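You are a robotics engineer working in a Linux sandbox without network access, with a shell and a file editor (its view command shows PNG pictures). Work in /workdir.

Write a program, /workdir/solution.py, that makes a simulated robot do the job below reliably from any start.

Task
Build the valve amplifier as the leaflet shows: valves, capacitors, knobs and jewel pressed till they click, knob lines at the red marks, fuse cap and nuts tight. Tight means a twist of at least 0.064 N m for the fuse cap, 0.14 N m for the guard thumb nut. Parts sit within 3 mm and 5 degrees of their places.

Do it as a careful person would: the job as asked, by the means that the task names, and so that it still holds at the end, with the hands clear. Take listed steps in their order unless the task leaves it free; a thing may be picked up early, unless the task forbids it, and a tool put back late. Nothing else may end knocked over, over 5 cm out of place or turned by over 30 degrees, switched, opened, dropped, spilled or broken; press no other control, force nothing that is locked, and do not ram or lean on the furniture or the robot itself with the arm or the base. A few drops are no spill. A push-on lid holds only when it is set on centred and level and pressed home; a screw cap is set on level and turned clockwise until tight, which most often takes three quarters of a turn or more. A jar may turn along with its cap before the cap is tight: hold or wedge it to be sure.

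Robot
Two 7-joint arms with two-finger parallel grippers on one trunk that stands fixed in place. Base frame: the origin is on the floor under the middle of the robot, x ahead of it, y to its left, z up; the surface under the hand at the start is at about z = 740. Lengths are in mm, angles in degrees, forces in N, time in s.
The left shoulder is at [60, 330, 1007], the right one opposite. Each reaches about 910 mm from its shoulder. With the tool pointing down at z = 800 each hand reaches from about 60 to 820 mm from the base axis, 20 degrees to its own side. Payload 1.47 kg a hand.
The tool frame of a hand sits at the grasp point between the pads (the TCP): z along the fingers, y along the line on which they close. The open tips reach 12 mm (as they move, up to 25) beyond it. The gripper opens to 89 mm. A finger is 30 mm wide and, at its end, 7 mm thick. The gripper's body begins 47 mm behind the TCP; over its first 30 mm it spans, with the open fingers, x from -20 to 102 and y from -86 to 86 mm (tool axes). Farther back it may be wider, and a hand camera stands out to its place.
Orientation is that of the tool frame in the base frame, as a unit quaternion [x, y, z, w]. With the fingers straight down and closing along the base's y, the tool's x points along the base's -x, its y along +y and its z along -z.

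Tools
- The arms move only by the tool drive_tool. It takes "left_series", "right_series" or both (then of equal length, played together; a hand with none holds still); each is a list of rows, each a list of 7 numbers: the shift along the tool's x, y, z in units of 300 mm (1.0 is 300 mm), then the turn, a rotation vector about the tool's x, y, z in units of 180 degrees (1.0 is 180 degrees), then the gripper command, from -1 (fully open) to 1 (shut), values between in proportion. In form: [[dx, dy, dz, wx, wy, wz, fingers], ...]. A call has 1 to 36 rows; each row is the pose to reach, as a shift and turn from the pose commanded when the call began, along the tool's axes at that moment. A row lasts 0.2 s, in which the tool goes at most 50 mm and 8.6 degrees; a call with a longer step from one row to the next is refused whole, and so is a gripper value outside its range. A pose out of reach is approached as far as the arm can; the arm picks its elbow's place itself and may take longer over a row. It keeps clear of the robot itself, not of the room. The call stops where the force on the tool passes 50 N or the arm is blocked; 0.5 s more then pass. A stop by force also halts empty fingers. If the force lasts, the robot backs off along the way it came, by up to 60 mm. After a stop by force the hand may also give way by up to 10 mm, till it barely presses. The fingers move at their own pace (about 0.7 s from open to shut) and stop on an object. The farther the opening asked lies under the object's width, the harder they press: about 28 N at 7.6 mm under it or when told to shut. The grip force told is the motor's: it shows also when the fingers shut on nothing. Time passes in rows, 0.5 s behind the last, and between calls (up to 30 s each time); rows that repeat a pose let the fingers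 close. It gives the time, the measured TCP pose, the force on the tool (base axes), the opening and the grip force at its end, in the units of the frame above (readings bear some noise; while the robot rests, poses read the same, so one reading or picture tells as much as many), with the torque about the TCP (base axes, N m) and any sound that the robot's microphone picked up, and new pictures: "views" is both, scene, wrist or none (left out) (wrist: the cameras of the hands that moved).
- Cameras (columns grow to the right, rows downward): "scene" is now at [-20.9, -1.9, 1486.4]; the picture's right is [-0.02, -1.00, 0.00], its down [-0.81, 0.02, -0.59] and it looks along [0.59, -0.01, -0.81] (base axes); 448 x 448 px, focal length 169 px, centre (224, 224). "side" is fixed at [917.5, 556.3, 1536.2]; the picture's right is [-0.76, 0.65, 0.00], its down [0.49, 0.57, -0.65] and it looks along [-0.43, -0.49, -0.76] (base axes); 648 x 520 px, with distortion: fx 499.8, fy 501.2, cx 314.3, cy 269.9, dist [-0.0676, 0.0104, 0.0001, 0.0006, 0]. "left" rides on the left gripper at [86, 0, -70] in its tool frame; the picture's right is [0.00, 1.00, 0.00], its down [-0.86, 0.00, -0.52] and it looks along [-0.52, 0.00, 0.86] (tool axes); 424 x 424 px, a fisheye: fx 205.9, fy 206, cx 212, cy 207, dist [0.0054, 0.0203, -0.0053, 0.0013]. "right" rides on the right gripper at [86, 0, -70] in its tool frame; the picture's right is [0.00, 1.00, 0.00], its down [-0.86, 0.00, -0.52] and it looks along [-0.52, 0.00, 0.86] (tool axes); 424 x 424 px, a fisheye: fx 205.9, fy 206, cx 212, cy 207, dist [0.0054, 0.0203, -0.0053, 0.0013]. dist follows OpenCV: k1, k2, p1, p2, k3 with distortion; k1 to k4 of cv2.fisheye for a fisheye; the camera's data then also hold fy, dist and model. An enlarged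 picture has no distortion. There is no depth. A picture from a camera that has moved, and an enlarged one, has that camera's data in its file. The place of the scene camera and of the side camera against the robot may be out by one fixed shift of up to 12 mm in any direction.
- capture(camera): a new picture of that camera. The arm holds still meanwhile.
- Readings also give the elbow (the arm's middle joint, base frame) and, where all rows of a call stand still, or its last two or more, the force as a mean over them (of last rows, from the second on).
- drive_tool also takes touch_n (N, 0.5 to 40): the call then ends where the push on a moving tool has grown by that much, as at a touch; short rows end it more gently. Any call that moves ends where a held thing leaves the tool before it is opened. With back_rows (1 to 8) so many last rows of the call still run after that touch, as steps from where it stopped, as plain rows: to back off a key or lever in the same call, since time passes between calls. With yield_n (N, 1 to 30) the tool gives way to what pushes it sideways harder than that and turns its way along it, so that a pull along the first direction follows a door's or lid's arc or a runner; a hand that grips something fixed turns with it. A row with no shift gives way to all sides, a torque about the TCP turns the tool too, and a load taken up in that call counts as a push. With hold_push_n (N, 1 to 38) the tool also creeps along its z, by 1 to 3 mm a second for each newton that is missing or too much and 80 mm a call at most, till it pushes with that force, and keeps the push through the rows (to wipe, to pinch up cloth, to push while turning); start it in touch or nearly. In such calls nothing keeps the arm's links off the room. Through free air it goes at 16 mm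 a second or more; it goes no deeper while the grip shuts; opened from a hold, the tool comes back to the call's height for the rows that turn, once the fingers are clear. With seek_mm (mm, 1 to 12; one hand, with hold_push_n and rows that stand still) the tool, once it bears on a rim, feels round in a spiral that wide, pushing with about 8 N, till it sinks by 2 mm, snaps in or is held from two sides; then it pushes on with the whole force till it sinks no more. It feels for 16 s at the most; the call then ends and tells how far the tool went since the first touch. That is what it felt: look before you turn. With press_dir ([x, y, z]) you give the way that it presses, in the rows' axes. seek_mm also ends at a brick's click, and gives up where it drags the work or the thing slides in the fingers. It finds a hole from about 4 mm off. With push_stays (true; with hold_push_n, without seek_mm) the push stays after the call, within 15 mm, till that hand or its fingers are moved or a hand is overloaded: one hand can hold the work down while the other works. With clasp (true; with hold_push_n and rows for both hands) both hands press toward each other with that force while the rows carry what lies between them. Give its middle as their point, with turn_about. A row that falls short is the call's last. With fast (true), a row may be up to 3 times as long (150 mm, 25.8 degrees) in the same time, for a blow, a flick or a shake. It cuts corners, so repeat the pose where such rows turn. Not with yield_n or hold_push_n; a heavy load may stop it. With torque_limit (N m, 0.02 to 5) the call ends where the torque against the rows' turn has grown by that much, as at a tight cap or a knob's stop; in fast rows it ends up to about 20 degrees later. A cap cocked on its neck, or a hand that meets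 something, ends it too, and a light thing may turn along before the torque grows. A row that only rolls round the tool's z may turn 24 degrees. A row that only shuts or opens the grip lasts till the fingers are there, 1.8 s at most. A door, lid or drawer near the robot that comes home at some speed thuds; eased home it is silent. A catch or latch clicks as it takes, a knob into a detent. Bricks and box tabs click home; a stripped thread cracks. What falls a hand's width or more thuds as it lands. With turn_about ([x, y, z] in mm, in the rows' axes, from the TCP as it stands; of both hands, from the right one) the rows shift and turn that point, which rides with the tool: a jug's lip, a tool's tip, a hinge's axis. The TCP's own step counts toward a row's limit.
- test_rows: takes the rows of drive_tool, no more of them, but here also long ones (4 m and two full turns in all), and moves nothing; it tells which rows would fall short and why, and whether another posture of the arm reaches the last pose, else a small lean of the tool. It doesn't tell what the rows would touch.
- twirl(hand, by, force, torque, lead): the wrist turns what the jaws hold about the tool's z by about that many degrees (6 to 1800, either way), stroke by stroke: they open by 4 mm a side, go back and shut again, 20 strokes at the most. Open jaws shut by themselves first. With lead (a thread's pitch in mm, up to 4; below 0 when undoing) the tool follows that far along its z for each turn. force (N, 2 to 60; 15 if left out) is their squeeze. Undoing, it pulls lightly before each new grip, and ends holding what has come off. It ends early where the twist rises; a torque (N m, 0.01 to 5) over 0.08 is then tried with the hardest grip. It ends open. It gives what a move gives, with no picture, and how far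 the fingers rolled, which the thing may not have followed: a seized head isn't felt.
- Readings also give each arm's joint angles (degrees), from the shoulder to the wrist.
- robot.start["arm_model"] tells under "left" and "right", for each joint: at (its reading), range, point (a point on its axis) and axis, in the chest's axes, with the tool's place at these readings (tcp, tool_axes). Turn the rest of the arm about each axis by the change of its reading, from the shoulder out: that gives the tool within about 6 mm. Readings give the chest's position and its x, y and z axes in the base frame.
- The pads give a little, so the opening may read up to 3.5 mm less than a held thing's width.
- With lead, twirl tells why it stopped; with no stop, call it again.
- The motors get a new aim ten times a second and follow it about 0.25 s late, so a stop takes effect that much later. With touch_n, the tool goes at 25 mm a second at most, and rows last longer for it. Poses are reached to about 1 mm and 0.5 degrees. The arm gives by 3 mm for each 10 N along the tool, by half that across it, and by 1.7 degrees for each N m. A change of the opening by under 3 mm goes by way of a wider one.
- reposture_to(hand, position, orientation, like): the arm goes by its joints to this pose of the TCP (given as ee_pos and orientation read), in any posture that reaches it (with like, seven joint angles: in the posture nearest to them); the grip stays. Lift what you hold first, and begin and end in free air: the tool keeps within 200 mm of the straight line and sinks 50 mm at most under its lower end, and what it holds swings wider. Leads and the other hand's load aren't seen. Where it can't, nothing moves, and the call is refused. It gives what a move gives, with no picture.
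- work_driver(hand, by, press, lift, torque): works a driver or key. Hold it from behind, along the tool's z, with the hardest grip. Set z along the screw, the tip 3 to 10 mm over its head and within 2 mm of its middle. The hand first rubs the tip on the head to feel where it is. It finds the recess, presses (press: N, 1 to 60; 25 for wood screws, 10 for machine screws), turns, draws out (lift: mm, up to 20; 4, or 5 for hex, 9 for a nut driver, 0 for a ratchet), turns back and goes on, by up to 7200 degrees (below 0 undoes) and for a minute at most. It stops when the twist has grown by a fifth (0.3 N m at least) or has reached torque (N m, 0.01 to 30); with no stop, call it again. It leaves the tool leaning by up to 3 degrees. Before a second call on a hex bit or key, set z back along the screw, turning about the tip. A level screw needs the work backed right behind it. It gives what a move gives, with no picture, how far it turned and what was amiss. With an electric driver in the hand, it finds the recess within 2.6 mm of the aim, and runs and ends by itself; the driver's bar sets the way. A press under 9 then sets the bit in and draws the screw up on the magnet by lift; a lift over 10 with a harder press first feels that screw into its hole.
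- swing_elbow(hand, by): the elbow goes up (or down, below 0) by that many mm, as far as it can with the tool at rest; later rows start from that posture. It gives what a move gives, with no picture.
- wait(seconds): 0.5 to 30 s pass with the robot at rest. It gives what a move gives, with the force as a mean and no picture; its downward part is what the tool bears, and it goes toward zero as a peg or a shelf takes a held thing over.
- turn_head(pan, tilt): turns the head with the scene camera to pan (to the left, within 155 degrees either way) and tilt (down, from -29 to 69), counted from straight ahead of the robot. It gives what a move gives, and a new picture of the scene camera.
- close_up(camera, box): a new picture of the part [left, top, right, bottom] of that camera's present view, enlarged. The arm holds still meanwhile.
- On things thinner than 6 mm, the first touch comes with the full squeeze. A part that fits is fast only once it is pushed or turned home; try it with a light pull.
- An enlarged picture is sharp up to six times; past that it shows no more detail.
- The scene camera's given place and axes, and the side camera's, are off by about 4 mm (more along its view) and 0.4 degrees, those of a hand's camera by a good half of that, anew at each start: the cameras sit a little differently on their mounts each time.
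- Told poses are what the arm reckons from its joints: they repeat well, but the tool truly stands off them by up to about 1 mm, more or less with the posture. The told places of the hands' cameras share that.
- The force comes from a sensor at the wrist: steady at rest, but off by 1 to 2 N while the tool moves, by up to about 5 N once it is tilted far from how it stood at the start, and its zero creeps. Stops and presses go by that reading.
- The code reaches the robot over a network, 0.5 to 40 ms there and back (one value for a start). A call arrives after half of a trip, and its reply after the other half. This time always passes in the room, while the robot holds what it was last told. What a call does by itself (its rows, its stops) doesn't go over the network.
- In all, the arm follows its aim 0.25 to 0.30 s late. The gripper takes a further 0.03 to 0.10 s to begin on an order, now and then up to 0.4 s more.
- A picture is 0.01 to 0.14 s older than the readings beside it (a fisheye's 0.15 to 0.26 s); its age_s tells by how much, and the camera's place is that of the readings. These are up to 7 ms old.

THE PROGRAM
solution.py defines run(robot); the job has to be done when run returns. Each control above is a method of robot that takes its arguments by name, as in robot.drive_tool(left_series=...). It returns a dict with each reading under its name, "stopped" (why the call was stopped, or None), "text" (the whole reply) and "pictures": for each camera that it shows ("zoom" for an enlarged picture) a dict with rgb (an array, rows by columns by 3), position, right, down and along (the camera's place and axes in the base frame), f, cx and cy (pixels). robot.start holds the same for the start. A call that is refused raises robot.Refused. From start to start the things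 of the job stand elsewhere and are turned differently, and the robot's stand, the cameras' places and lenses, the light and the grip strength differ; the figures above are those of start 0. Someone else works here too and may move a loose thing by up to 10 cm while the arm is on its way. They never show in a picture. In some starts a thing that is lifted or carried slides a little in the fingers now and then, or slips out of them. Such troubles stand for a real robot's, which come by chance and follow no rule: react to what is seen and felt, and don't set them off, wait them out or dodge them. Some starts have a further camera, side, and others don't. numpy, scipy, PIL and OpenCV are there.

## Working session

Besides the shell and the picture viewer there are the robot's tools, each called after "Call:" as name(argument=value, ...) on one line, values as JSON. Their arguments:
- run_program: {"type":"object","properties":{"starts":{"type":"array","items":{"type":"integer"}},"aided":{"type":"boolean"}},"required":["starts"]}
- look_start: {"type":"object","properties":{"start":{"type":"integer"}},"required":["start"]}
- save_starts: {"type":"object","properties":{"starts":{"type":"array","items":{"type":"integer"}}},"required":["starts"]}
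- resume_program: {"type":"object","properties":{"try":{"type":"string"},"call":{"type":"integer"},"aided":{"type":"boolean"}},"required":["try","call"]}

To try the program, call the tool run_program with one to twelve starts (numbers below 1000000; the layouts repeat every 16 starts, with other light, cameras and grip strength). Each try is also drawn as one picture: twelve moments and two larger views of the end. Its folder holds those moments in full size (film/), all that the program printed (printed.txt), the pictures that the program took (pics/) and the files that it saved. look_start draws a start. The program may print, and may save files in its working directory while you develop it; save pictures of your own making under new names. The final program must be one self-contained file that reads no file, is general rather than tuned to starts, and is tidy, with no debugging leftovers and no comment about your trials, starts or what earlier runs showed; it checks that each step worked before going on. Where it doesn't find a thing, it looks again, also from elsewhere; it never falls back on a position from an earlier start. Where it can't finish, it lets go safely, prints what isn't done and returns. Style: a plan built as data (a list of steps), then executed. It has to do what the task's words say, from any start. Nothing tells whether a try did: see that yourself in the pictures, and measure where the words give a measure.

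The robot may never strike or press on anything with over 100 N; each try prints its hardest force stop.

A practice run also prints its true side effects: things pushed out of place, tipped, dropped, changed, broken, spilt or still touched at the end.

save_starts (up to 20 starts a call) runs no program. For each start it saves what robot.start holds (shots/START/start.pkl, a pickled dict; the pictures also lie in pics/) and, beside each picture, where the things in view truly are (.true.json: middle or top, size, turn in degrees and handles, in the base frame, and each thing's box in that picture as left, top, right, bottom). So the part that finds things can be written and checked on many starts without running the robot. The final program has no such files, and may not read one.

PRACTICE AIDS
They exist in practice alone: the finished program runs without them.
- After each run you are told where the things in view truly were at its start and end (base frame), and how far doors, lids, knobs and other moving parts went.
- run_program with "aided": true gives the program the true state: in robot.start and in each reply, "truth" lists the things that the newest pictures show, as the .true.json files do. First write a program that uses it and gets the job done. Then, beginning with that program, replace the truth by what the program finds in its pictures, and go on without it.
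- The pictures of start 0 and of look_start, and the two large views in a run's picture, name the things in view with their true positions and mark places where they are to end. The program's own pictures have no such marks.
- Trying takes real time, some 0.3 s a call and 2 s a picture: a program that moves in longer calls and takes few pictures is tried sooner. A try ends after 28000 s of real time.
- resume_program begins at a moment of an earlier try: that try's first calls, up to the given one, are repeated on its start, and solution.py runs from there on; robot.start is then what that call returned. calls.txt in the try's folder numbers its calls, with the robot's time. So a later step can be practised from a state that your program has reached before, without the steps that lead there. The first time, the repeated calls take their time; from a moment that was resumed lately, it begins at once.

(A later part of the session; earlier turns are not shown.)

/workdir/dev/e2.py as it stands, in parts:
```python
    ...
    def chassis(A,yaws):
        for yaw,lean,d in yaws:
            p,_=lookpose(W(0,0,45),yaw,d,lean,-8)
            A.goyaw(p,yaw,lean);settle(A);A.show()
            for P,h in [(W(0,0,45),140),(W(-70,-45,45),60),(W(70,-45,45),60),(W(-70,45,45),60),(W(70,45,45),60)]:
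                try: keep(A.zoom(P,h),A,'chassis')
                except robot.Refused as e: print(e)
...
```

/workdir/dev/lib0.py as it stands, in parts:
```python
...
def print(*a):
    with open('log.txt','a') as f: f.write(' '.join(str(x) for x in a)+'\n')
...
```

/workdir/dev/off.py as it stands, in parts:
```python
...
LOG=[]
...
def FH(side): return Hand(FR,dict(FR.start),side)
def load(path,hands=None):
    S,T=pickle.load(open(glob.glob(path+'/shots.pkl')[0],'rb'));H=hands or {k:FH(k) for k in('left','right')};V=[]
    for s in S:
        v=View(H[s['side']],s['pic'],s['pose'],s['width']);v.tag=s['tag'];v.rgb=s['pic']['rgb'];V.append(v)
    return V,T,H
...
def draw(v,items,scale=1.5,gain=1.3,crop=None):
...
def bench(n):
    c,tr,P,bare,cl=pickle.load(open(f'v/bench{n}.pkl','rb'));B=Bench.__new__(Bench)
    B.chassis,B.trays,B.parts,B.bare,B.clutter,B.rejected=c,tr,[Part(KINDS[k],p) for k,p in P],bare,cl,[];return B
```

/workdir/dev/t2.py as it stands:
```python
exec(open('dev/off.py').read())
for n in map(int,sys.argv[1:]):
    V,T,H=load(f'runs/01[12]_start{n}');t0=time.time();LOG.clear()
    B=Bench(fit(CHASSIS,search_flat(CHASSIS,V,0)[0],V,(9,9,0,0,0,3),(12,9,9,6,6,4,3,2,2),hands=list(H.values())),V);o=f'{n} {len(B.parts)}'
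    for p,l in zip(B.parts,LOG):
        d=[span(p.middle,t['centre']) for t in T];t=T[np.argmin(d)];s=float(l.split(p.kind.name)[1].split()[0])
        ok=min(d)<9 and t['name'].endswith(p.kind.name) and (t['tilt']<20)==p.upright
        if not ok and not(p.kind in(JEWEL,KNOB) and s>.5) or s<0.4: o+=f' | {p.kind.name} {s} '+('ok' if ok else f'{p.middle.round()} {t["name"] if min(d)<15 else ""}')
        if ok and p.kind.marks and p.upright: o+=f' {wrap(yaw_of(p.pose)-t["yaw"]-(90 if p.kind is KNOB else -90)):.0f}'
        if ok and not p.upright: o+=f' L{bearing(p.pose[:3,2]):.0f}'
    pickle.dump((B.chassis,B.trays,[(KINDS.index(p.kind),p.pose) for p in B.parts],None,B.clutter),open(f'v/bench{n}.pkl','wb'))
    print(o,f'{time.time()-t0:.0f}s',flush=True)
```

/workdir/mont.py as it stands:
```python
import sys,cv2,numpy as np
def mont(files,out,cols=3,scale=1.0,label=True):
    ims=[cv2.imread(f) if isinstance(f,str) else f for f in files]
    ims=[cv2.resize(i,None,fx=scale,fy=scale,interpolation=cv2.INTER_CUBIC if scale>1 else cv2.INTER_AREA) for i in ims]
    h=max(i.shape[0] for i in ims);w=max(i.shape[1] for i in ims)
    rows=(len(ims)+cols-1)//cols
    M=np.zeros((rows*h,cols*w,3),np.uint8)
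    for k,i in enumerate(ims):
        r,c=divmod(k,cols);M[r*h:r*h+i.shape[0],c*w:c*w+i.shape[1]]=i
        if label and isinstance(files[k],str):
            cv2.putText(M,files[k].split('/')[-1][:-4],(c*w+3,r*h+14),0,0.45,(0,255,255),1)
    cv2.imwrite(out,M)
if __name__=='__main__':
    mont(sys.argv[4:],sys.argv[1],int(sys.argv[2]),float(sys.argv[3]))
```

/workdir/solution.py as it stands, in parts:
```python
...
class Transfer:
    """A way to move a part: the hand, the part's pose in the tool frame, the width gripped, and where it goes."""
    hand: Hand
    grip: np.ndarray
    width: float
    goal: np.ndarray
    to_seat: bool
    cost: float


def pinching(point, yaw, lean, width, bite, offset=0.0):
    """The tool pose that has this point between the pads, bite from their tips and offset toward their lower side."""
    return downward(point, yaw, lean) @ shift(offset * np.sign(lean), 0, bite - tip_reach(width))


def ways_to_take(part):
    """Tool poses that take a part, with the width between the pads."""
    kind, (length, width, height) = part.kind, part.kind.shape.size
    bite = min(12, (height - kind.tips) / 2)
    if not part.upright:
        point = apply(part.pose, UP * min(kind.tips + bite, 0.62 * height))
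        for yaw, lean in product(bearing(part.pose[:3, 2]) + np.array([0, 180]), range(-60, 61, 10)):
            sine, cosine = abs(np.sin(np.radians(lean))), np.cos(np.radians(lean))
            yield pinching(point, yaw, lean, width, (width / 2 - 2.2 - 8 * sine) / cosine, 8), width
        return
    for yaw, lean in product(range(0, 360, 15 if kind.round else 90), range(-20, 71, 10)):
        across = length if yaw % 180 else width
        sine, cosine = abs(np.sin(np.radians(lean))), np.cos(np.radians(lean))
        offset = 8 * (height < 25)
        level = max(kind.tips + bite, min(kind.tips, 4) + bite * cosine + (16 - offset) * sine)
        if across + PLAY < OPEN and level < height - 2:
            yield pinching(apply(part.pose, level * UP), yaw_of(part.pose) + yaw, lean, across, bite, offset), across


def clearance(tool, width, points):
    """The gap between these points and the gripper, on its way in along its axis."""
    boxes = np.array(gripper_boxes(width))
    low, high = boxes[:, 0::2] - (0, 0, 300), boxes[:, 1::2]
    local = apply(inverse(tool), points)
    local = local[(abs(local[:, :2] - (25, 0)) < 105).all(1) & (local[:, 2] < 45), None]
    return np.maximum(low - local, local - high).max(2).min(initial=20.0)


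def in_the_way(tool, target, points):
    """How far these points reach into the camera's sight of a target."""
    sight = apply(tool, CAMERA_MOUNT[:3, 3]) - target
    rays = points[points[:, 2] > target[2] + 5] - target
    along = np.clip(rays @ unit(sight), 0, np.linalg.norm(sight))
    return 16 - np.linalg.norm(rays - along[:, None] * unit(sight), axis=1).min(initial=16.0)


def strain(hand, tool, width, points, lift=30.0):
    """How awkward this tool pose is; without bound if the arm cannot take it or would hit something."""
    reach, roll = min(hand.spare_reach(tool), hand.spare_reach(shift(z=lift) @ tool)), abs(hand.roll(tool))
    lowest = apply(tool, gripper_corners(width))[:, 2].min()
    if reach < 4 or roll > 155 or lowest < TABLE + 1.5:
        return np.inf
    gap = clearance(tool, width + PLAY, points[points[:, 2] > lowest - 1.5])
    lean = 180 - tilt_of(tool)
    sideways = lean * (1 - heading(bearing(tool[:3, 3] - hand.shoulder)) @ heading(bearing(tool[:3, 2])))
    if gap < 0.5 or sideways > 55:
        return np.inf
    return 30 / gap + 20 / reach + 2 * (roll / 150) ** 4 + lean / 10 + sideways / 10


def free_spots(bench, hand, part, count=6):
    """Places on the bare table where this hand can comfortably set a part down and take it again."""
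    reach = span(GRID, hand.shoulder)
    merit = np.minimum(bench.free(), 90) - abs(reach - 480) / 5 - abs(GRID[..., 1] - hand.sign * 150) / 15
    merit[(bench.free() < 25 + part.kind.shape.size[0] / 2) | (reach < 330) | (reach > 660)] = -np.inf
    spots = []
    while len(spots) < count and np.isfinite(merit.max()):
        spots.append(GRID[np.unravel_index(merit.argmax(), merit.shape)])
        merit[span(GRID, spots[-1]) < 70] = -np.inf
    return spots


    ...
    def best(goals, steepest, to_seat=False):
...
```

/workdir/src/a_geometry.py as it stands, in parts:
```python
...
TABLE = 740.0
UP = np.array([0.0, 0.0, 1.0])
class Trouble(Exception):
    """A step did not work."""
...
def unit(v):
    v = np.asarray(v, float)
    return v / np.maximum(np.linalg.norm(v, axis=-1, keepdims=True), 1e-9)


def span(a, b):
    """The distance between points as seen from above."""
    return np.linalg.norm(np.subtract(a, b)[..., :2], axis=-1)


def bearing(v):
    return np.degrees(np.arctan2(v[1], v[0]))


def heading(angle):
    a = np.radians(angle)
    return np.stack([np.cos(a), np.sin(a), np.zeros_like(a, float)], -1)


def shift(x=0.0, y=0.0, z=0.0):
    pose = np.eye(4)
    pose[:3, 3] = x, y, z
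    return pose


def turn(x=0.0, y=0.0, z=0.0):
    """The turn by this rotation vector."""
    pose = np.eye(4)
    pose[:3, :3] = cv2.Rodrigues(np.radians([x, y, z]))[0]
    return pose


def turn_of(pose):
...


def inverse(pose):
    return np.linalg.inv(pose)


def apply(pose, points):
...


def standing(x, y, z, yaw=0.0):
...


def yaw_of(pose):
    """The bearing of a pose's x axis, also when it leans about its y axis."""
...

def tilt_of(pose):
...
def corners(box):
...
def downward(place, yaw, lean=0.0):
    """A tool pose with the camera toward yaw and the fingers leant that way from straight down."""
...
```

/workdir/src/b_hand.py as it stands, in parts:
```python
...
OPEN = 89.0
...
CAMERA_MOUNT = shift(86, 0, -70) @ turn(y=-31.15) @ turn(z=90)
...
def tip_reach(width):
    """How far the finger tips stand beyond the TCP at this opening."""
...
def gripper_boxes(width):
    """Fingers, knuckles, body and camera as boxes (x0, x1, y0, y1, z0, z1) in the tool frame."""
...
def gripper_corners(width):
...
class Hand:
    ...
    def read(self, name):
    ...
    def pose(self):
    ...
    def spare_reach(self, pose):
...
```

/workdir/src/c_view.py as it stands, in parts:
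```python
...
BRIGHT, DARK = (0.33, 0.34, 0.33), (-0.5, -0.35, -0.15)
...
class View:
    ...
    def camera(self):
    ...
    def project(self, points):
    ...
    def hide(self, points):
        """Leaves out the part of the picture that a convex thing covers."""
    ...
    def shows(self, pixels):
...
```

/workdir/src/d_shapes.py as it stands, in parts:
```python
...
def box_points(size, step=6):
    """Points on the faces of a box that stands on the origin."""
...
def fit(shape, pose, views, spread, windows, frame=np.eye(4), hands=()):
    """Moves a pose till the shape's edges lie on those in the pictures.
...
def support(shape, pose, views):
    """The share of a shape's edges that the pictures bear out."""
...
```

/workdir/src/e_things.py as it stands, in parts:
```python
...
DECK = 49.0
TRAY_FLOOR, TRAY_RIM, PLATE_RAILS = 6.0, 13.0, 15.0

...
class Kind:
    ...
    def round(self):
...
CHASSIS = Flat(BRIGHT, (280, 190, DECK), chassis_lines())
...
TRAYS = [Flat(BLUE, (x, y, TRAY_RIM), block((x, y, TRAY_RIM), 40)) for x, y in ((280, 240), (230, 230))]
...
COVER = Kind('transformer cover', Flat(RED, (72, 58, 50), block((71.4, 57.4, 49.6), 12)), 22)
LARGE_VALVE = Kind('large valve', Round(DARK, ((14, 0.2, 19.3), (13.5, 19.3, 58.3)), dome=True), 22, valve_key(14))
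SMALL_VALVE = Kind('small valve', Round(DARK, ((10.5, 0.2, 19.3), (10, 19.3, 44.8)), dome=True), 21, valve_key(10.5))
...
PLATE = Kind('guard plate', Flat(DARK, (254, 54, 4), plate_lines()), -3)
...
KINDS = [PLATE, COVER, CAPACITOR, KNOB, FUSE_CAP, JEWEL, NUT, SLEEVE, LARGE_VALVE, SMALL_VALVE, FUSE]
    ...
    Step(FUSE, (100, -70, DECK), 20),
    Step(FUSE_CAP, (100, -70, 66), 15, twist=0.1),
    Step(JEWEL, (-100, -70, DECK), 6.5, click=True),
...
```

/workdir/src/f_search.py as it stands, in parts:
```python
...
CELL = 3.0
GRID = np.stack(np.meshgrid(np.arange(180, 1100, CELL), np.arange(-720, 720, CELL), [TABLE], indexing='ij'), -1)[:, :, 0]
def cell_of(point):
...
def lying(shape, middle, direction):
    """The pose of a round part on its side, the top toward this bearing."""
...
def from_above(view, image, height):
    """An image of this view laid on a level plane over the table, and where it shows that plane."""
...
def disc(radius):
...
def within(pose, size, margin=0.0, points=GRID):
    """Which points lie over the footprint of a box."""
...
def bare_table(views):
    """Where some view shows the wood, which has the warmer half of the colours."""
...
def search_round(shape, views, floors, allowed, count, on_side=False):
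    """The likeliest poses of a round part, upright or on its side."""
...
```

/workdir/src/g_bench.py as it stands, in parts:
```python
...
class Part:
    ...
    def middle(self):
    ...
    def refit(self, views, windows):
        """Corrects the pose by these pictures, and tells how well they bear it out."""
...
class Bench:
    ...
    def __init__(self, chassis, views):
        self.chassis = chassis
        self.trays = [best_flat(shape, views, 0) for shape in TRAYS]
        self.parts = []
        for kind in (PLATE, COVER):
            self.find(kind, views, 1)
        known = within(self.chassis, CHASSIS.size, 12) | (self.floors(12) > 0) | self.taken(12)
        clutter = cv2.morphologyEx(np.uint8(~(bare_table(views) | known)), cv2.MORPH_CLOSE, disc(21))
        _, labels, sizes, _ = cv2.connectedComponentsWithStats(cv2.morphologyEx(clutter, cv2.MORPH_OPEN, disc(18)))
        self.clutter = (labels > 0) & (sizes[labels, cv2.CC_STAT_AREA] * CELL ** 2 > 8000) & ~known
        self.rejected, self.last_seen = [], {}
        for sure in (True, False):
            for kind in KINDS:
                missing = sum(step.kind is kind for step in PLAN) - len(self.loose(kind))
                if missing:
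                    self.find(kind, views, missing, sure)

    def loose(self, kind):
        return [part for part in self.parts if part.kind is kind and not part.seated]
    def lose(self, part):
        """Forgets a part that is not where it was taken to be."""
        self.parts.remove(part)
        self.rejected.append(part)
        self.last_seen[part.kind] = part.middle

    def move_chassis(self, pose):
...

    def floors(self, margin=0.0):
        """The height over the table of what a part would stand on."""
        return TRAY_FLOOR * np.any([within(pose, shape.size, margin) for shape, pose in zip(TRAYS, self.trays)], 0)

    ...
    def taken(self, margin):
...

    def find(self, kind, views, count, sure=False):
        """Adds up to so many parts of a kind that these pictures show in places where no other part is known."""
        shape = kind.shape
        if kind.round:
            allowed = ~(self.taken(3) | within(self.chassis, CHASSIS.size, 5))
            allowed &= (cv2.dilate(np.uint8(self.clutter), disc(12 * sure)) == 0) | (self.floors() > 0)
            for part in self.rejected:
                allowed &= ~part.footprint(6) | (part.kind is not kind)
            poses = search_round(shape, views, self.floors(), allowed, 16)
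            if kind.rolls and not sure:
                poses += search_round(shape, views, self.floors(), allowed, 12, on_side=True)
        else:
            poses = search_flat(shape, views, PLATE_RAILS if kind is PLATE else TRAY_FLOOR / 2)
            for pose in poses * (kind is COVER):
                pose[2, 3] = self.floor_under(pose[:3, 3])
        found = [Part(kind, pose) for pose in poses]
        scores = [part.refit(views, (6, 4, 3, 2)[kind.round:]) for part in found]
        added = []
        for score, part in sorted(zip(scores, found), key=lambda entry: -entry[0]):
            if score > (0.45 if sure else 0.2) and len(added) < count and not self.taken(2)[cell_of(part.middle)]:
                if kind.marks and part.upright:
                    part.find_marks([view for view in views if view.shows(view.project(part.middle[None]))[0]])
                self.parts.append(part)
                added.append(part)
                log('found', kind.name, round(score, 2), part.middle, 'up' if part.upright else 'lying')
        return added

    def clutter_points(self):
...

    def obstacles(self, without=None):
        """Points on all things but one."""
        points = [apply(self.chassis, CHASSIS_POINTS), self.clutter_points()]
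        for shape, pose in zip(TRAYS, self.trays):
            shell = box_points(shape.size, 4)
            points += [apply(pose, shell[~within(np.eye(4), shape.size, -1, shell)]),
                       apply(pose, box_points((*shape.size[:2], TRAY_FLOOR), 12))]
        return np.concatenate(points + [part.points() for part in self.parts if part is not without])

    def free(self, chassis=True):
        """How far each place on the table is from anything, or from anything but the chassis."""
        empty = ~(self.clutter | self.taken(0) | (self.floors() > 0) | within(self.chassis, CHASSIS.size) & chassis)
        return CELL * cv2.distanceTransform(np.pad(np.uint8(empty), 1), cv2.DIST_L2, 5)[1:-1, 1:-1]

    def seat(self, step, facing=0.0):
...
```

```bash
cd /workdir
python3 - <<'E'
import re
def sub(f,a,b,n=1):
    s=open(f).read();assert a in s,(f,a);open(f,'w').write(s.replace(a,b) if n==0 else s.replace(a,b,n))
sub('src/e_things.py','TRAY_FLOOR, TRAY_RIM, PLATE_RAILS = 6.0, 13.0, 15.0','TRAY_FLOOR, TRAY_RIM, TRAY_NESTS, PLATE_RAILS = 6.0, 10.0, 14.0, 15.0')
sub('src/e_things.py',"(100, -70, 66), 15, twist=0.1)","(100, -70, 63), 18, twist=0.12)")
sub('src/g_bench.py','''        self.parts = []
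        for kind in (PLATE, COVER):
            self.find(kind, views, 1)
        known = within(self.chassis, CHASSIS.size, 12) | (self.floors(12) > 0) | self.taken(12)
        clutter = cv2.morphologyEx(np.uint8(~(bare_table(views) | known)), cv2.MORPH_CLOSE, disc(21))
        _, labels, sizes, _ = cv2.connectedComponentsWithStats(cv2.morphologyEx(clutter, cv2.MORPH_OPEN, disc(18)))
        self.clutter = (labels > 0) & (sizes[labels, cv2.CC_STAT_AREA] * CELL ** 2 > 8000) & ~known
        self.rejected, self.last_seen = [], {}
        for sure in (True, False):
            for kind in KINDS:
                missing = sum(step.kind is kind for step in PLAN) - len(self.loose(kind))
                if missing:
                    self.find(kind, views, missing, sure)

''','''        self.parts, self.rejected = [], []
        bare = bare_table(views)
        for view in views:
            view.hide(apply(chassis, corners((-135, 135, -92, 92, 30, DECK))))
        for kind in (PLATE, COVER):
            self.find(kind, views)
        for sure in (True, False):
            self.clutter = self.unknown(bare)
            for kind in KINDS:
                self.find(kind, views, sure)
        self.clutter = self.unknown(bare)

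    def unknown(self, bare):
        """The large patches that are neither bare table nor a known thing."""
        known = within(self.chassis, CHASSIS.size, 12) | (self.floors(12) > 0) | self.taken(20)
        patches = cv2.morphologyEx(np.uint8(~(bare | known)), cv2.MORPH_CLOSE, disc(21))
        _, labels, sizes, _ = cv2.connectedComponentsWithStats(cv2.morphologyEx(patches, cv2.MORPH_OPEN, disc(18)))
        return (labels > 0) & (sizes[labels, cv2.CC_STAT_AREA] * CELL ** 2 > 8000) & ~known

    def missing(self, kind):
        return sum(step.kind is kind for step in PLAN) - sum(part.kind is kind for part in self.parts)

''')
sub('src/g_bench.py','''        self.last_seen[part.kind] = part.middle
''','')
sub('src/g_bench.py','''    def find(self, kind, views, count, sure=False):
        """Adds up to so many parts of a kind that these pictures show in places where no other part is known."""
        shape = kind.shape
''','''    def find(self, kind, views, sure=False):
        """Adds the missing parts of a kind that these pictures show in places where no other part is known."""
        if not self.missing(kind):
            return
        shape = kind.shape
''')
sub('src/g_bench.py','''        added = []
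''','')
sub('src/g_bench.py','len(added) < count and','self.missing(kind) and')
sub('src/g_bench.py','''                added.append(part)
''','')
sub('src/g_bench.py','''        return added
''','')
sub('src/g_bench.py','''    def floors(self, margin=0.0):''','''    def move_tray(self, way):
        """Shifts the plate's tray with what is in it."""
        for part in self.parts:
            if within(self.trays[0], TRAYS[0].size, 0, part.middle):
                part.pose = shift(*way) @ part.pose
        self.trays[0] = shift(*way) @ self.trays[0]

    def floors(self, margin=0.0):''')
sub('src/g_bench.py','''    def obstacles(self, without=None):
        """Points on all things but one."""''','''    def obstacles(self, *without):
        """Points on all things but these parts."""''')
sub('src/g_bench.py','if part is not without]','if part not in without]')
sub('src/g_bench.py','''    def free(self, chassis=True):
        """How far each place on the table is from anything, or from anything but the chassis."""
        empty = ~(self.clutter | self.taken(0) | (self.floors() > 0) | within(self.chassis, CHASSIS.size) & chassis)
''','''    def free(self, cleared=False):
        """How far each place on the table is from anything outside the cleared places."""
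        empty = ~(self.clutter | self.taken(0) | (self.floors() > 0) | within(self.chassis, CHASSIS.size)) | cleared
''')
E
cat > src/h_grasp.py <<'E'
# ---------------------------------------------------------------- choosing grasps

PLAY = 10.0
HOVER = 12.0


@dataclass
class Transfer:
    """A way to move a part: the hand, the part's pose in the tool frame, the width gripped, and where it goes."""
    hand: Hand
    grip: np.ndarray
    width: float
    goal: np.ndarray
    to_seat: bool
    cost: float


def pinching(point, yaw, lean, width, bite, offset=0.0):
    """The tool pose that has this point between the pads, bite from their tips and offset toward their lower side."""
    return downward(point, yaw, lean) @ shift(offset * np.sign(lean), 0, bite - tip_reach(width))


def ways_to_take(part):
    """Tool poses that take a part, with the width between the pads."""
    kind, (length, width, height) = part.kind, part.kind.shape.size
    if not part.upright:
        in_tray = part.middle[2] - width / 2 > TABLE + TRAY_FLOOR / 2
        dip = np.clip(part.middle[2] - TABLE - TRAY_NESTS, 3.5, 9) if in_tray else 9
        dip = min(dip, max(width / 2 - 2.2, 1.4))
        for share, side, lean in product((0.55, 0.7), (0, 180), range(-60, 61, 10)):
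            sine, cosine = abs(np.sin(np.radians(lean))), np.cos(np.radians(lean))
            offset = 16 - min(8, dip)
            yield pinching(apply(part.pose, share * height * UP), bearing(part.pose[:3, 2]) + side, lean, width,
                           (dip - (16 - offset) * sine) / cosine, offset), width
        return
    bite = min(12, (height - kind.tips) / 2)
    for yaw, lean in product(range(0, 360, 15 if kind.round else 90), range(-20, 71, 10) if kind.round else [0]):
        across = length if yaw % 180 else width
        sine, cosine = abs(np.sin(np.radians(lean))), np.cos(np.radians(lean))
        offset = 8 * (height < 25)
        level = max(kind.tips + bite, min(kind.tips, 4) + bite * cosine + (16 - offset) * sine)
        if across + PLAY < OPEN and level < height - 2:
            yield pinching(apply(part.pose, level * UP), yaw_of(part.pose) + yaw, lean, across, bite, offset), across


def clearance(tool, width, points):
    """The gap between these points and the gripper, on its way in along its axis."""
    boxes = np.array(gripper_boxes(width))
    low, high = boxes[:, 0::2] - (0, 0, 300), boxes[:, 1::2]
    local = apply(inverse(tool), points)
    local = local[(abs(local[:, :2] - (25, 0)) < 105).all(1) & (local[:, 2] < 45), None]
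    return np.maximum(low - local, local - high).max(2).min(initial=20.0)


def in_the_way(tool, target, points):
    """How far these points reach into the camera's sight of a target."""
    sight = apply(tool, CAMERA_MOUNT[:3, 3]) - target
    rays = points[points[:, 2] > target[2] + 5] - target
    along = np.clip(rays @ unit(sight), 0, np.linalg.norm(sight))
    return 16 - np.linalg.norm(rays - along[:, None] * unit(sight), axis=1).min(initial=16.0)


def strain(hand, tool, width, points, lift=30.0):
    """How awkward this tool pose is; without bound if the arm cannot take it or would hit something."""
    reach, roll = min(hand.spare_reach(tool), hand.spare_reach(shift(z=lift) @ tool)), abs(hand.roll(tool))
    lowest = apply(tool, gripper_corners(width))[:, 2].min()
    lean = 180 - tilt_of(tool)
    sideways = lean * (1 - heading(bearing(tool[:3, 3] - hand.shoulder)) @ heading(bearing(tool[:3, 2])))
    if reach < 4 or roll > 155 or lowest < TABLE + 1.5 or sideways > 55:
        return np.inf
    gap = clearance(tool, width + PLAY, points[points[:, 2] > lowest - 1])
    return 30 / gap + 20 / reach + 2 * (roll / 150) ** 4 + lean / 10 + sideways / 10 if gap > 1 else np.inf


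def free_spots(bench, hand, part, count=6):
    """Places on the bare table where this hand can comfortably set a part down and take it again."""
    reach, room = span(GRID, hand.shoulder), bench.free()
    merit = np.minimum(room, 90) - abs(reach - 480) / 5 - abs(GRID[..., 1] - hand.sign * 150) / 15
    merit[(room < 25 + part.kind.shape.size[0] / 2) | (reach < 330) | (reach > 660)] = -np.inf
    spots = []
    while len(spots) < count and np.isfinite(merit.max()):
        spots.append(GRID[np.unravel_index(merit.argmax(), merit.shape)])
        merit[span(GRID, spots[-1]) < 70] = -np.inf
    return spots


def takes_of(hands, part, points):
    """The clear ways to take a part, easiest first: cost, hand, the part's pose in the tool frame, and width."""
    near = points[span(points, part.middle) < 280]
    takes = [(cost + np.linalg.norm(turn_of(inverse(hand.pose) @ tool)) / 200, hand, inverse(tool) @ part.pose, width)
             for hand in hands for tool, width in ways_to_take(part)
             if (cost := strain(hand, tool, width, near)) < np.inf]
    return sorted(takes, key=lambda take: take[0])


def best_transfer(takes, goals, points, steepest, lift=None):
    """The easiest pair of a take and one of its hand's goals. Goals that are seats are entered from this lift."""
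    found, known = None, {}
    for cost, hand, grip, width in takes:
        if 180 - tilt_of(grip) > steepest or found and cost > found.cost:
            continue
        for extra, goal in goals[hand]:
            tool = goal @ inverse(grip)
            key = hand, *np.round(tool[:3, :3], 1).flat, *np.round(tool[:3, 3] / 5)
            if key not in known:
                near = points[span(points, goal[:3, 3]) < 280]
                known[key] = strain(hand, tool, width, near, lift or 30)
                if lift and known[key] < np.inf:
                    known[key] += in_the_way(shift(z=lift) @ tool, goal[:3, 3] + lift * UP, near) / 2
            if cost + extra + known[key] < (found.cost if found else np.inf):
                found = Transfer(hand, grip, width, goal, bool(lift), cost + extra + known[key])
    return found


def plan_transfer(bench, hands, part, step=None):
    """The best way to bring a part to a step's seat; failing that, to stand it on a free spot, or else to lay it there."""
    kind, points = part.kind, bench.obstacles(part)
    takes = takes_of(hands, part, points)
    if step:
        key_hidden = 20 * (kind in (LARGE_VALVE, SMALL_VALVE))
        seats = dict.fromkeys(hands, [(0, bench.seat(step, facing)) for facing in step.facings])
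        found = best_transfer([(cost + key_hidden * max(-grip[0, 0] - 0.2, 0), hand, grip, width)
                               for cost, hand, grip, width in takes], seats, points, 1 if step.twist else 21,
                              step.entry + HOVER)
        if found:
            return found
    spots = {hand: list(enumerate(free_spots(bench, hand, part))) for hand in hands}
    found = best_transfer(takes, {hand: [(rank / 3, standing(*spot, yaw)) for rank, spot in spots[hand]
                                         for yaw in range(0, 360, 30)] for hand in hands}, points, 62)
    if found or part.upright:
        return found
    on_side = shift(z=kind.shape.size[0] / 2) @ inverse(standing(*part.middle, bearing(part.pose[:3, 2]))) @ part.pose
    return best_transfer(takes, {hand: [(rank / 3 + abs(swing) / 10,
                                         standing(*spot, bearing(hand.shoulder - spot) + swing) @ on_side)
                                        for rank, spot in spots[hand] for swing in range(-90, 91, 30)]
                                 for hand in hands}, points, 180)


def blocker_of(bench, hands, part):
    """A loose neighbour that keeps the fingers from a part and can itself be set aside."""
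    for other in sorted(bench.parts, key=lambda other: span(other.middle, part.middle))[1:5]:
        if not other.seated and takes_of(hands, part, bench.obstacles(part, other)) and plan_transfer(bench, hands, other):
            return other
    return None


def shortfall(hands, errands):
    """How far the worst place lies beyond the easy reach of the hand on its part's side."""
    return max([14 - min(hands, key=lambda hand: span(hand.shoulder, part.middle)).spare_reach(downward(place, 0))
                for part, place in errands] + [0.0])


def plan_way(bench, hands, pose, size, errands):
    """The shortest clear way to draw a box over the table so that these places, which move with it, come in reach."""
    room, outline = bench.free(cleared=within(pose, size, 3)), apply(pose, box_points((*size[:2], 0), 10))

    def cost(way):
        gap = room[cell_of(outline + np.linspace(0.25, 1, 4)[:, None, None] * way)].min()
        short = shortfall(hands, [(part, place + way) for part, place in errands])
        return np.linalg.norm(way) / 10 + 2 * short + (300 / (gap + 3) if way.any() else 25)

    return min(map(np.array, product(range(0, -261, -10), range(-90, 91, 10), [0])), key=cost)


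def plan_drag(hands, holds, points, middle, way):
    """The hand, tool pose and width that best draw a thing this way by one of its holds."""
    drags = []
    for hand, (tool, width) in product(hands, holds):
        cost = strain(hand, tool, width, points) + strain(hand, shift(*way) @ tool, width, apply(shift(*way), points))
        lever = abs(np.cross(tool[:3, 3] - middle, unit(way))[2])
        drags.append((cost + lever / 20 - 2 * abs(tool[:3, 1] @ unit(way)), hand, tool, width))
    cost, hand, tool, width = min(drags, key=lambda drag: drag[0])
    if cost == np.inf:
        raise Trouble('there is no way to take hold and draw')
    return hand, tool, width


def seats_to_reach(bench):
    """The loose parts, each with the place where the tool hovers over its seat."""
    return [(part, apply(bench.chassis, step.seat) + UP * (step.entry + HOVER + step.kind.tips + 25))
            for step in PLAN for part in bench.loose(step.kind)]


def plan_chassis_drag(bench, hands, way):
    """The chassis is held by its transformer."""
    size = (66, 52) if bench.loose(COVER) else COVER.shape.size[:2]
    holds = [(bench.chassis @ pinching((0, 60, 78), yaw, lean, width, 12), width)
             for yaw, width in zip((90, 0, 270, 180), size * 2) for lean in range(0, 41, 10)]
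    points = bench.obstacles()
    return plan_drag(hands, holds, points[~within(bench.chassis @ shift(y=60), size, 2, points)], bench.chassis[:3, 3], way)


def plan_tray_drag(bench, hands, way):
    """The plate's tray is held by its wall, with the finger tips on its floor."""
    tray, (length, width, _) = bench.trays[0], TRAYS[0].size
    holds = [(tray @ turn(z=side) @ pinching((along, half - 2, TRAY_FLOOR), yaw, 0, 4, 0), 4)
             for side, half in zip((0, 90, 180, 270), (width / 2, length / 2) * 2)
             for along, yaw in product(range(-80, 81, 20), (0, 180))]
    points = bench.obstacles()
    low = within(tray, TRAYS[0].size, 2, points) & (points[:, 2] < TABLE + TRAY_RIM + 1)
    return plan_drag(hands, holds, points[~low], tray[:3, 3], way)


E
cat > dev/t6.py <<'E'
exec(open('dev/off.py').read())
H=[FH('right'),FH('left')]
for n in map(int,sys.argv[1:]):
    B=bench(n);t0=time.time();o=f'{n} short {shortfall(H,seats_to_reach(B)):.0f}'
    if shortfall(H,seats_to_reach(B))>6:
        way=plan_way(B,H,B.chassis,CHASSIS.size,seats_to_reach(B));h,tool,w=plan_chassis_drag(B,H,way);room=B.free(within(B.chassis,CHASSIS.size,3));B.chassis=shift(*way)@B.chassis
        gap=room[cell_of(apply(B.chassis,box_points((280,190,0),10)))].min()
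        o+=f' pull {way[:2]} {h.side[0]} w{w} lean{180-tilt_of(tool):.0f} rest {shortfall(H,seats_to_reach(B)):.0f} gap {gap:.0f}'
    o+='\n    '
    for st in PLAN:
        if not B.loose(st.kind): o+=' MISSING';continue
        p=min(B.loose(st.kind),key=lambda p:p.middle[0]);o+=' '+''.join(w[0] for w in st.kind.name.split())+':'
        if st.kind is PLATE and shortfall(H,[(p,p.middle+20*UP)])>6:
            way=plan_way(B,H,B.trays[0],TRAYS[0].size,[(p,p.middle+20*UP)]);room=B.free(within(B.trays[0],TRAYS[0].size,3))
            if way.any(): plan_tray_drag(B,H,way);B.move_tray(way)
            o+=f'[tray {way[:2]} gap {room[cell_of(apply(B.trays[0],box_points((280,240,0),10)))].min():.0f}]'
        for k in range(5):
            T=plan_transfer(B,H,p,st)
            if not T:
                q=blocker_of(B,H,p)
                if q: q.pose=plan_transfer(B,H,q).goal;o+=f'(clear {q.kind.name})';continue
                o+=f'FAIL{p.middle[:2].round()}';p.seated=True;p.pose=B.seat(st);break
            lean=180-tilt_of(p.pose@inverse(T.grip))
            o+=('' if T.hand.sign*p.middle[1]>0 else 'X')+(f'L{lean:.0f}/' if lean>1 else '')+f'{T.cost:.0f}'+('' if T.to_seat else '>')
            p.pose=T.goal
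            if T.to_seat: p.seated=True;break
    print(o,f'{time.time()-t0:.0f}s',flush=True)
E
(python3 dev/t2.py 16 17 18 19 20 21 22 23 > v/m1.txt 2>&1 &  python3 dev/t2.py 24 25 26 27 28 29 30 31 > v/m2.txt 2>&1; wait); cat v/m1.txt v/m2.txt
```

```text
Still running in the background as job /tmp/bash_jobs.1000/3023aeca30a9 (pid 3875).
```

```bash
cd /workdir; cat v/m1.txt v/m2.txt; (python3 dev/t6.py 16 17 18 19 20 21 22 23 > v/p1.txt 2>&1 &  python3 dev/t6.py 24 25 26 27 28 29 30 31 > v/p2.txt 2>&1; wait); cat v/p1.txt v/p2.txt
```

```text
16 17 1 1 0 -1 -4 -1 68s
17 17 1 2 1 1 | small valve 0.38 [ 574. -132.  751.]  110s
18 17 0 -0 -0 -4 | large valve 0.38 ok 1 115s
19 17 -1 1 0 2 -2 -5 48s
20 17 -2 1 0 -1 -0 -1 60s
21 17 -0 -2 -1 -1 -3 49s
22 17 -1 1 1 2 3 L25 108s
23 17 -1 0 -1 -1 -1 -1 L6 45s
24 17 1 0 -2 0 -2 68s
25 17 1 -0 -2 -1 3 55s
26 17 1 -1 38 0 0 47s
27 17 -0 0 -1 -1 -1 65s
28 17 -1 -1 -0 -2 L-15 L-9 L11 115s
29 17 0 0 -1 1 1 L59 81s
30 17 0 -2 94 -1 -0 54s
31 17 1 -1 0 1 1 52s
16 short 0
     c:4 c:4 tc:6 sv:5 lv:5 lv:L10/17 sv:7 f:4 fc:X5 j:6 k:5 k:6 s:5 s:6 gp:4 tn:5 tn:5 4s
17 short 0
     c:6 c:4 tc:10 sv:FAIL[ 574. -132.] lv:7 lv:8 sv:10 f:4 fc:5 j:6 k:5 k:6 s:5 s:6 gp:4 tn:5 tn:5 5s
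18 short 102 pull [-140  -20] l w66 lean0 rest 0 gap 42
     c:4 c:4 tc:X6 sv:6 lv:6 lv:6 sv:7 f:5 fc:6 j:6 k:5 k:5 s:6 s:6 gp:5 tn:5 tn:L20/14>X5 6s
19 short 108 pull [-130   20] r w66 lean0 rest 0 gap 39
     c:4 c:L10/7 tc:6 sv:5 lv:7 lv:6 sv:7 f:X4 fc:X4 j:7 k:5 k:5 s:5 s:6 gp:4 tn:5 tn:5 5s
20 short 47 pull [-30  50] r w66 lean0 rest 0 gap 33
     c:4 c:L40/13>X4 tc:6 sv:5 lv:L20/14 lv:L60/20>6 sv:8 f:4 fc:5 j:6 k:6 k:6 s:6 s:7 gp:[tray [-40  10] gap 33]5 tn:5 tn:5 7s
21 short 173 pull [-190   30] r w66 lean0 rest 1 gap 24
     c:4 c:L20/9 tc:7 sv:4 lv:L20/24 lv:L30/12>5 sv:7 f:5 fc:7 j:6 k:5 k:5 s:6 s:L10/8 gp:[tray [-30  30] gap 10]FAIL[791. 269.] tn:17 tn:5 6s
22 short 35 pull [-60   0] l w52 lean0 rest 0 gap 15
     c:4 c:5 tc:6 sv:5 lv:8 lv:L10/14>L40/14>6 sv:8 f:4 fc:5 j:6 k:6 k:6 s:5 s:6 gp:4 tn:5 tn:L20/14>X5 8s
23 short 35 pull [-40  20] r w66 lean0 rest 0 gap 55
     c:4 c:L20/19>L40/15>4 tc:X6 sv:6 lv:8 lv:L20/16 sv:8 f:4 fc:5 j:6 k:5 k:5 s:6 s:5 gp:5 tn:5 tn:5 7s
24 short 0
     c:4 c:4 tc:6 sv:5 lv:L10/10 lv:10 sv:8 f:4 fc:5 j:6 k:4 k:4 s:5 s:5 gp:4 tn:5 tn:18 4s
25 short 0
     c:4 c:L10/8 tc:6 sv:4 lv:9 lv:L10/19 sv:11 f:4 fc:5 j:6 k:5 k:6 s:5 s:5 gp:4 tn:5 tn:5 4s
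26 short 75 pull [-80  30] r w66 lean0 rest 0 gap 58
     c:4 c:4 tc:6 sv:5 lv:L10/14 lv:L30/11>7 sv:8 f:4 fc:5 j:6 k:5 k:6 s:6 s:5 gp:4 tn:5 tn:5 6s
27 short 160 pull [-130  -70] l w66 lean0 rest 14 gap 12
     c:5 c:L20/10 tc:7 sv:6 lv:L20/9>7 lv:L50/15>X8 sv:9 f:5 fc:6 j:L10/12 k:6 k:8 s:8 s:L10/8 gp:[tray [-80 -80] gap 33]5 tn:5 tn:5 7s
28 short 59 pull [-60  20] r w66 lean0 rest 0 gap 45
     c:9>L40/14>4 c:L40/26>X4>L40/14>4 tc:6 sv:5 lv:L20/25 lv:L20/17>L40/14>6 sv:7 f:4 fc:14 j:8 k:6 k:5 s:7 s:5 gp:4 tn:5 tn:L20/9>5 12s
29 short 93 pull [-120  -10] l w52 lean0 rest 0 gap 51
     c:(clear small valve)L30/18>5 c:L20/12 tc:6 sv:X5 lv:L20/20 lv:L30/11>X6 sv:L20/9>X9 f:4 fc:5 j:7 k:5 k:6 s:5 s:6 gp:5 tn:5 tn:5 10s
30 short 87 pull [-80  50] r w66 lean0 rest 0 gap 30
     c:4 c:L20/11 tc:6 sv:6 lv:L20/32 lv:L30/11>9 sv:8 f:X4 fc:6 j:6 k:6 k:5 s:6 s:7 gp:[tray [-20  10] gap 41]5 tn:5 tn:5 7s
31 short 0
     c:4 c:6 tc:6 sv:5 lv:8 lv:8 sv:9 f:4 fc:5 j:6 k:4 k:5 s:5 s:5 gp:4 tn:5 tn:5 4s
```

```bash
cd /workdir; cat > dev/t8.py <<'E'
exec(open('dev/off.py').read())
H=[FH('right'),FH('left')];ims=[]
for n in map(int,sys.argv[1:]):
    B=bench(n);V,T,HH=load(f'runs/01[12]_start{n}')
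    acc=np.zeros(GRID.shape[:2]+(3,));best=np.full(GRID.shape[:2],1e9)
    for v in V:
        im,sh=from_above(v,v.rgb.astype(np.float32),0.);d=span(GRID,v.camera[:3,3]);m=sh&(d<best);acc[m]=im[m];best[m]=d[m]
    im=np.clip(acc[:,:,::-1]*1.2,0,255).astype(np.uint8).copy()
    def outl(m,c): cv2.drawContours(im,cv2.findContours(np.uint8(m),cv2.RETR_LIST,cv2.CHAIN_APPROX_NONE)[0],-1,c,1)
    outl(B.clutter,(0,0,255));outl(B.floors()>0,(255,0,0));outl(B.taken(0),(0,255,0))
    if shortfall(H,seats_to_reach(B))>6: B.chassis=shift(*plan_way(B,H,B.chassis,CHASSIS.size,seats_to_reach(B)))@B.chassis
    outl(within(B.chassis,CHASSIS.size),(255,0,255))
    ims.append(cv2.resize(im[::-1,::-1],None,fx=1.5,fy=1.5))
cv2.imwrite('v/a.png',np.vstack([np.hstack(ims[k:k+2]) for k in range(0,len(ims),2)]))
E
python3 dev/t8.py 17 21 27 20
```

```text
(no output)
```

View /workdir/v/a.png

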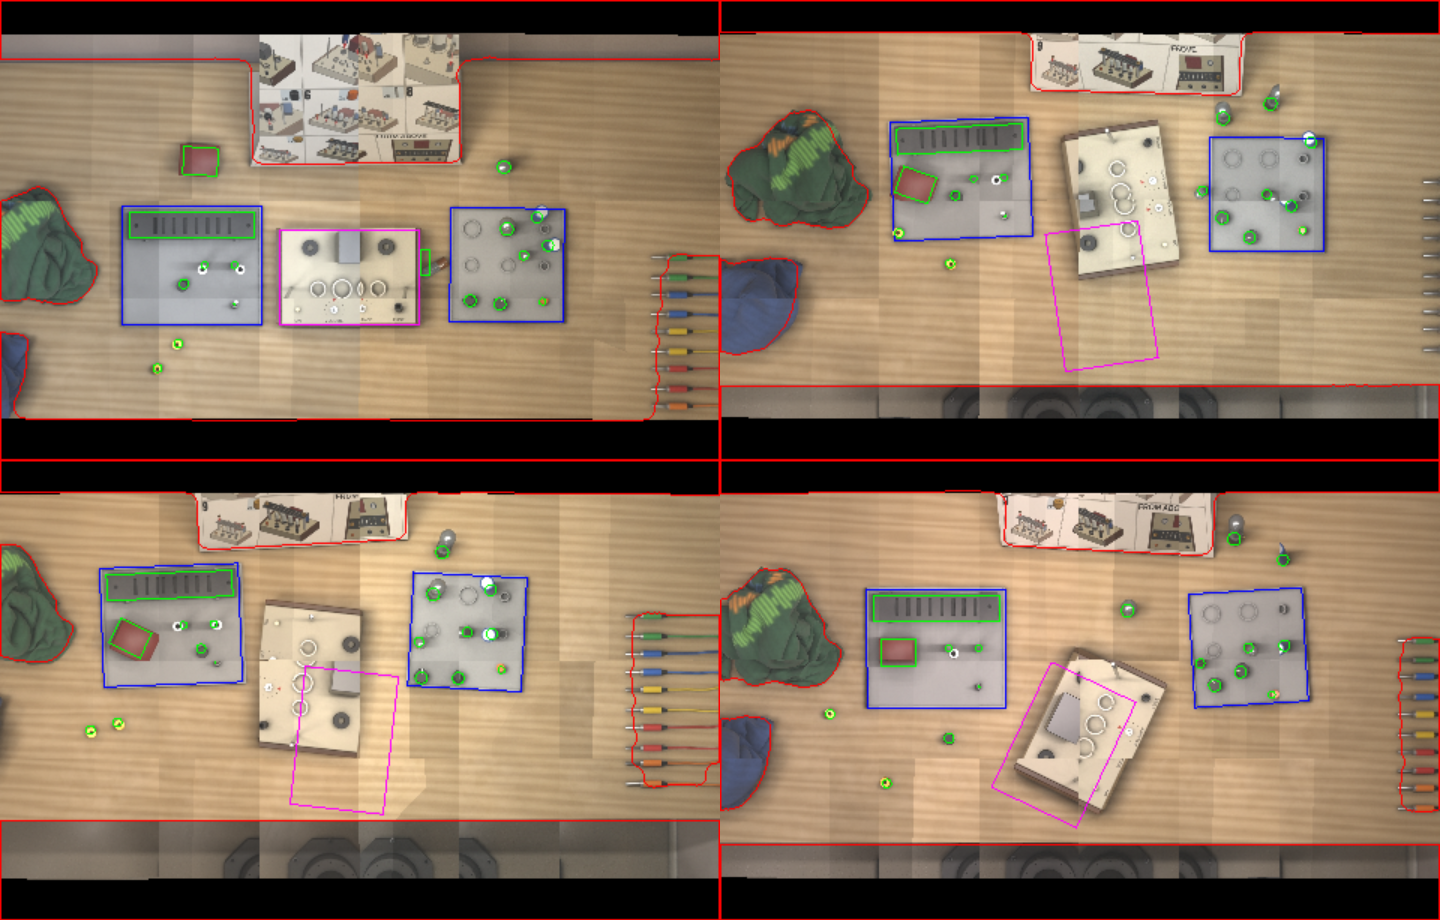

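```bash
cd /workdir; cat > dev/t9.py <<'E'
exec(open('dev/off.py').read())
V,T,H=load('runs/011_start17');B=bench(17)
fit(CHASSIS,B.chassis,V,(9,9,0,0,0,3),(12,9,9,6,6,4,3,2,2),hands=list(H.values()))
for v in V: v.hide(apply(B.chassis, corners((-135, 135, -92, 92, 30, DECK))))
sh=SMALL_VALVE.shape
p=Part(SMALL_VALVE,lying(sh,np.array([565,-148,750.5]),125));print(p.refit(V,(4,3,2)),p.middle,bearing(p.pose[:3,2]))
q=B.parts[-1];print(support(sh,q.pose,V))
vs=[v for v in V if v.shows(v.project(p.middle[None]))[0]]
print([(round(support(sh,p.pose,[v]),2),round(support(sh,q.pose,[v]),2)) for v in vs])
cv2.imwrite('v/a.png',np.hstack([draw(v,[(sh,q.pose),(sh,p.pose)],3,1.2,380) for v in vs[:4]]))
B.parts.pop();LOG.clear()
allowed = ~(B.taken(3) | within(B.chassis, CHASSIS.size, 5))&~B.clutter
for po in search_round(sh,V,B.floors(),allowed,12,True):
    r=Part(SMALL_VALVE,po);m=r.middle;print(m,round(r.refit(V,(4,3,2)),2),r.middle,round(bearing(r.pose[:3,2])))
E
python3 dev/t9.py
```

```text
0.4109197946989937 [ 562.89 -146.62  750.45] 121.17539952301875
0.3786577754539235
[(0.17, 0.19), (0.4, 0.37), (0.4, 0.4), (0.35, 0.15), (0.4, 0.31), (0.42, 0.24)]
[531.  369.  756.5] 0.26 [530.98 368.32 756.52] 92
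[ 573.  -132.   750.5] 0.38 [ 573.79 -131.81  750.55] 1
[ 588.  -345.   756.5] 0.34 [ 588.68 -345.12  756.48] 88
[540.  366.  756.5] 0.28 [540.69 366.31 756.51] 61
[519.  363.  756.5] 0.25 [519.1  363.31 756.51] 134
[ 489.  -132.   750.5] 0.37 [ 489.08 -131.89  750.57] 0
[ 444.  -372.   750.5] 0.38 [ 443.08 -372.24  750.55] -90
[522.  366.  756.5] 0.26 [522.83 365.99 756.53] 120
[522.  336.  756.5] 0.22 [522.59 335.08 756.54] -121
[537.  333.  756.5] 0.23 [538.21 333.18 756.52] -70
[546.  363.  756.5] 0.27 [545.19 362.75 756.52] 45
[ 444.  -360.   750.5] 0.38 [ 443.23 -359.39  750.54] 88
```

View /workdir/v/a.png

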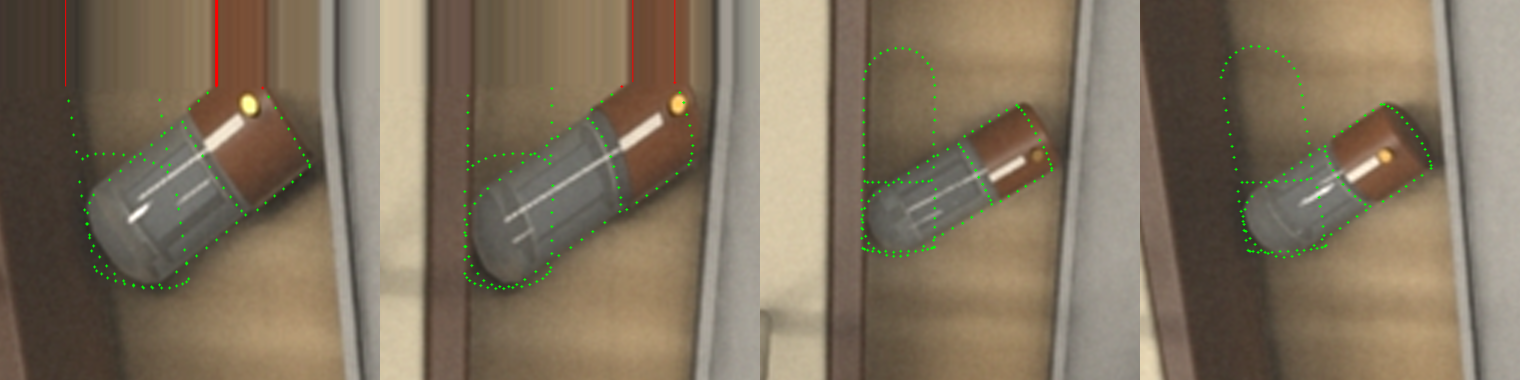

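```bash
cd /workdir; cat > dev/t9.py <<'E'
exec(open('dev/off.py').read())
tones=[DARK,(-0.6,-0.45,0.25),(-0.55,-0.65,0.55),(-0.5,-0.8,0.85)];R={}
for n in map(int,sys.argv[1:]):
    V,T,H=load(f'runs/01[12]_start{n}');B=bench(n)
    fit(CHASSIS,B.chassis,V,(9,9,0,0,0,3),(12,9,9,6,6,4,3,2,2),hands=list(H.values()))
    if n==17: B.parts[-1].pose=lying(SMALL_VALVE.shape,np.array([563,-146.6,750.5]),121)
    for p in B.parts:
        if p.kind in (SMALL_VALVE,LARGE_VALVE):
            s=[]
            for t in tones:
                p.kind.shape.tone=t;q=Part(p.kind,p.pose);s.append(q.refit(V,(3,2)))
            R.setdefault((p.kind.name,p.upright,p.pose[2,3]>743 and p.upright),[]).append(s)
for k,v in R.items(): print(k,len(v),np.mean(v,0),np.min(v,0))
E
python3 dev/t9.py 17 18 19 22 23 26 28 29 30 20
```

```text
('large valve', np.True_, np.False_) 13 [0.68 0.69 0.68 0.68] [0.54 0.55 0.55 0.54]
('large valve', np.True_, np.True_) 5 [0.51 0.5  0.49 0.46] [0.39 0.37 0.36 0.33]
('small valve', np.True_, np.True_) 15 [0.6  0.59 0.58 0.52] [0.5  0.5  0.48 0.36]
('small valve', np.False_, np.False_) 1 [0.38 0.39 0.38 0.35] [0.38 0.39 0.38 0.35]
('small valve', np.True_, np.False_) 4 [0.7  0.71 0.71 0.69] [0.65 0.67 0.68 0.66]
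('large valve', np.False_, np.False_) 2 [0.64 0.66 0.67 0.66] [0.63 0.64 0.65 0.63]
```

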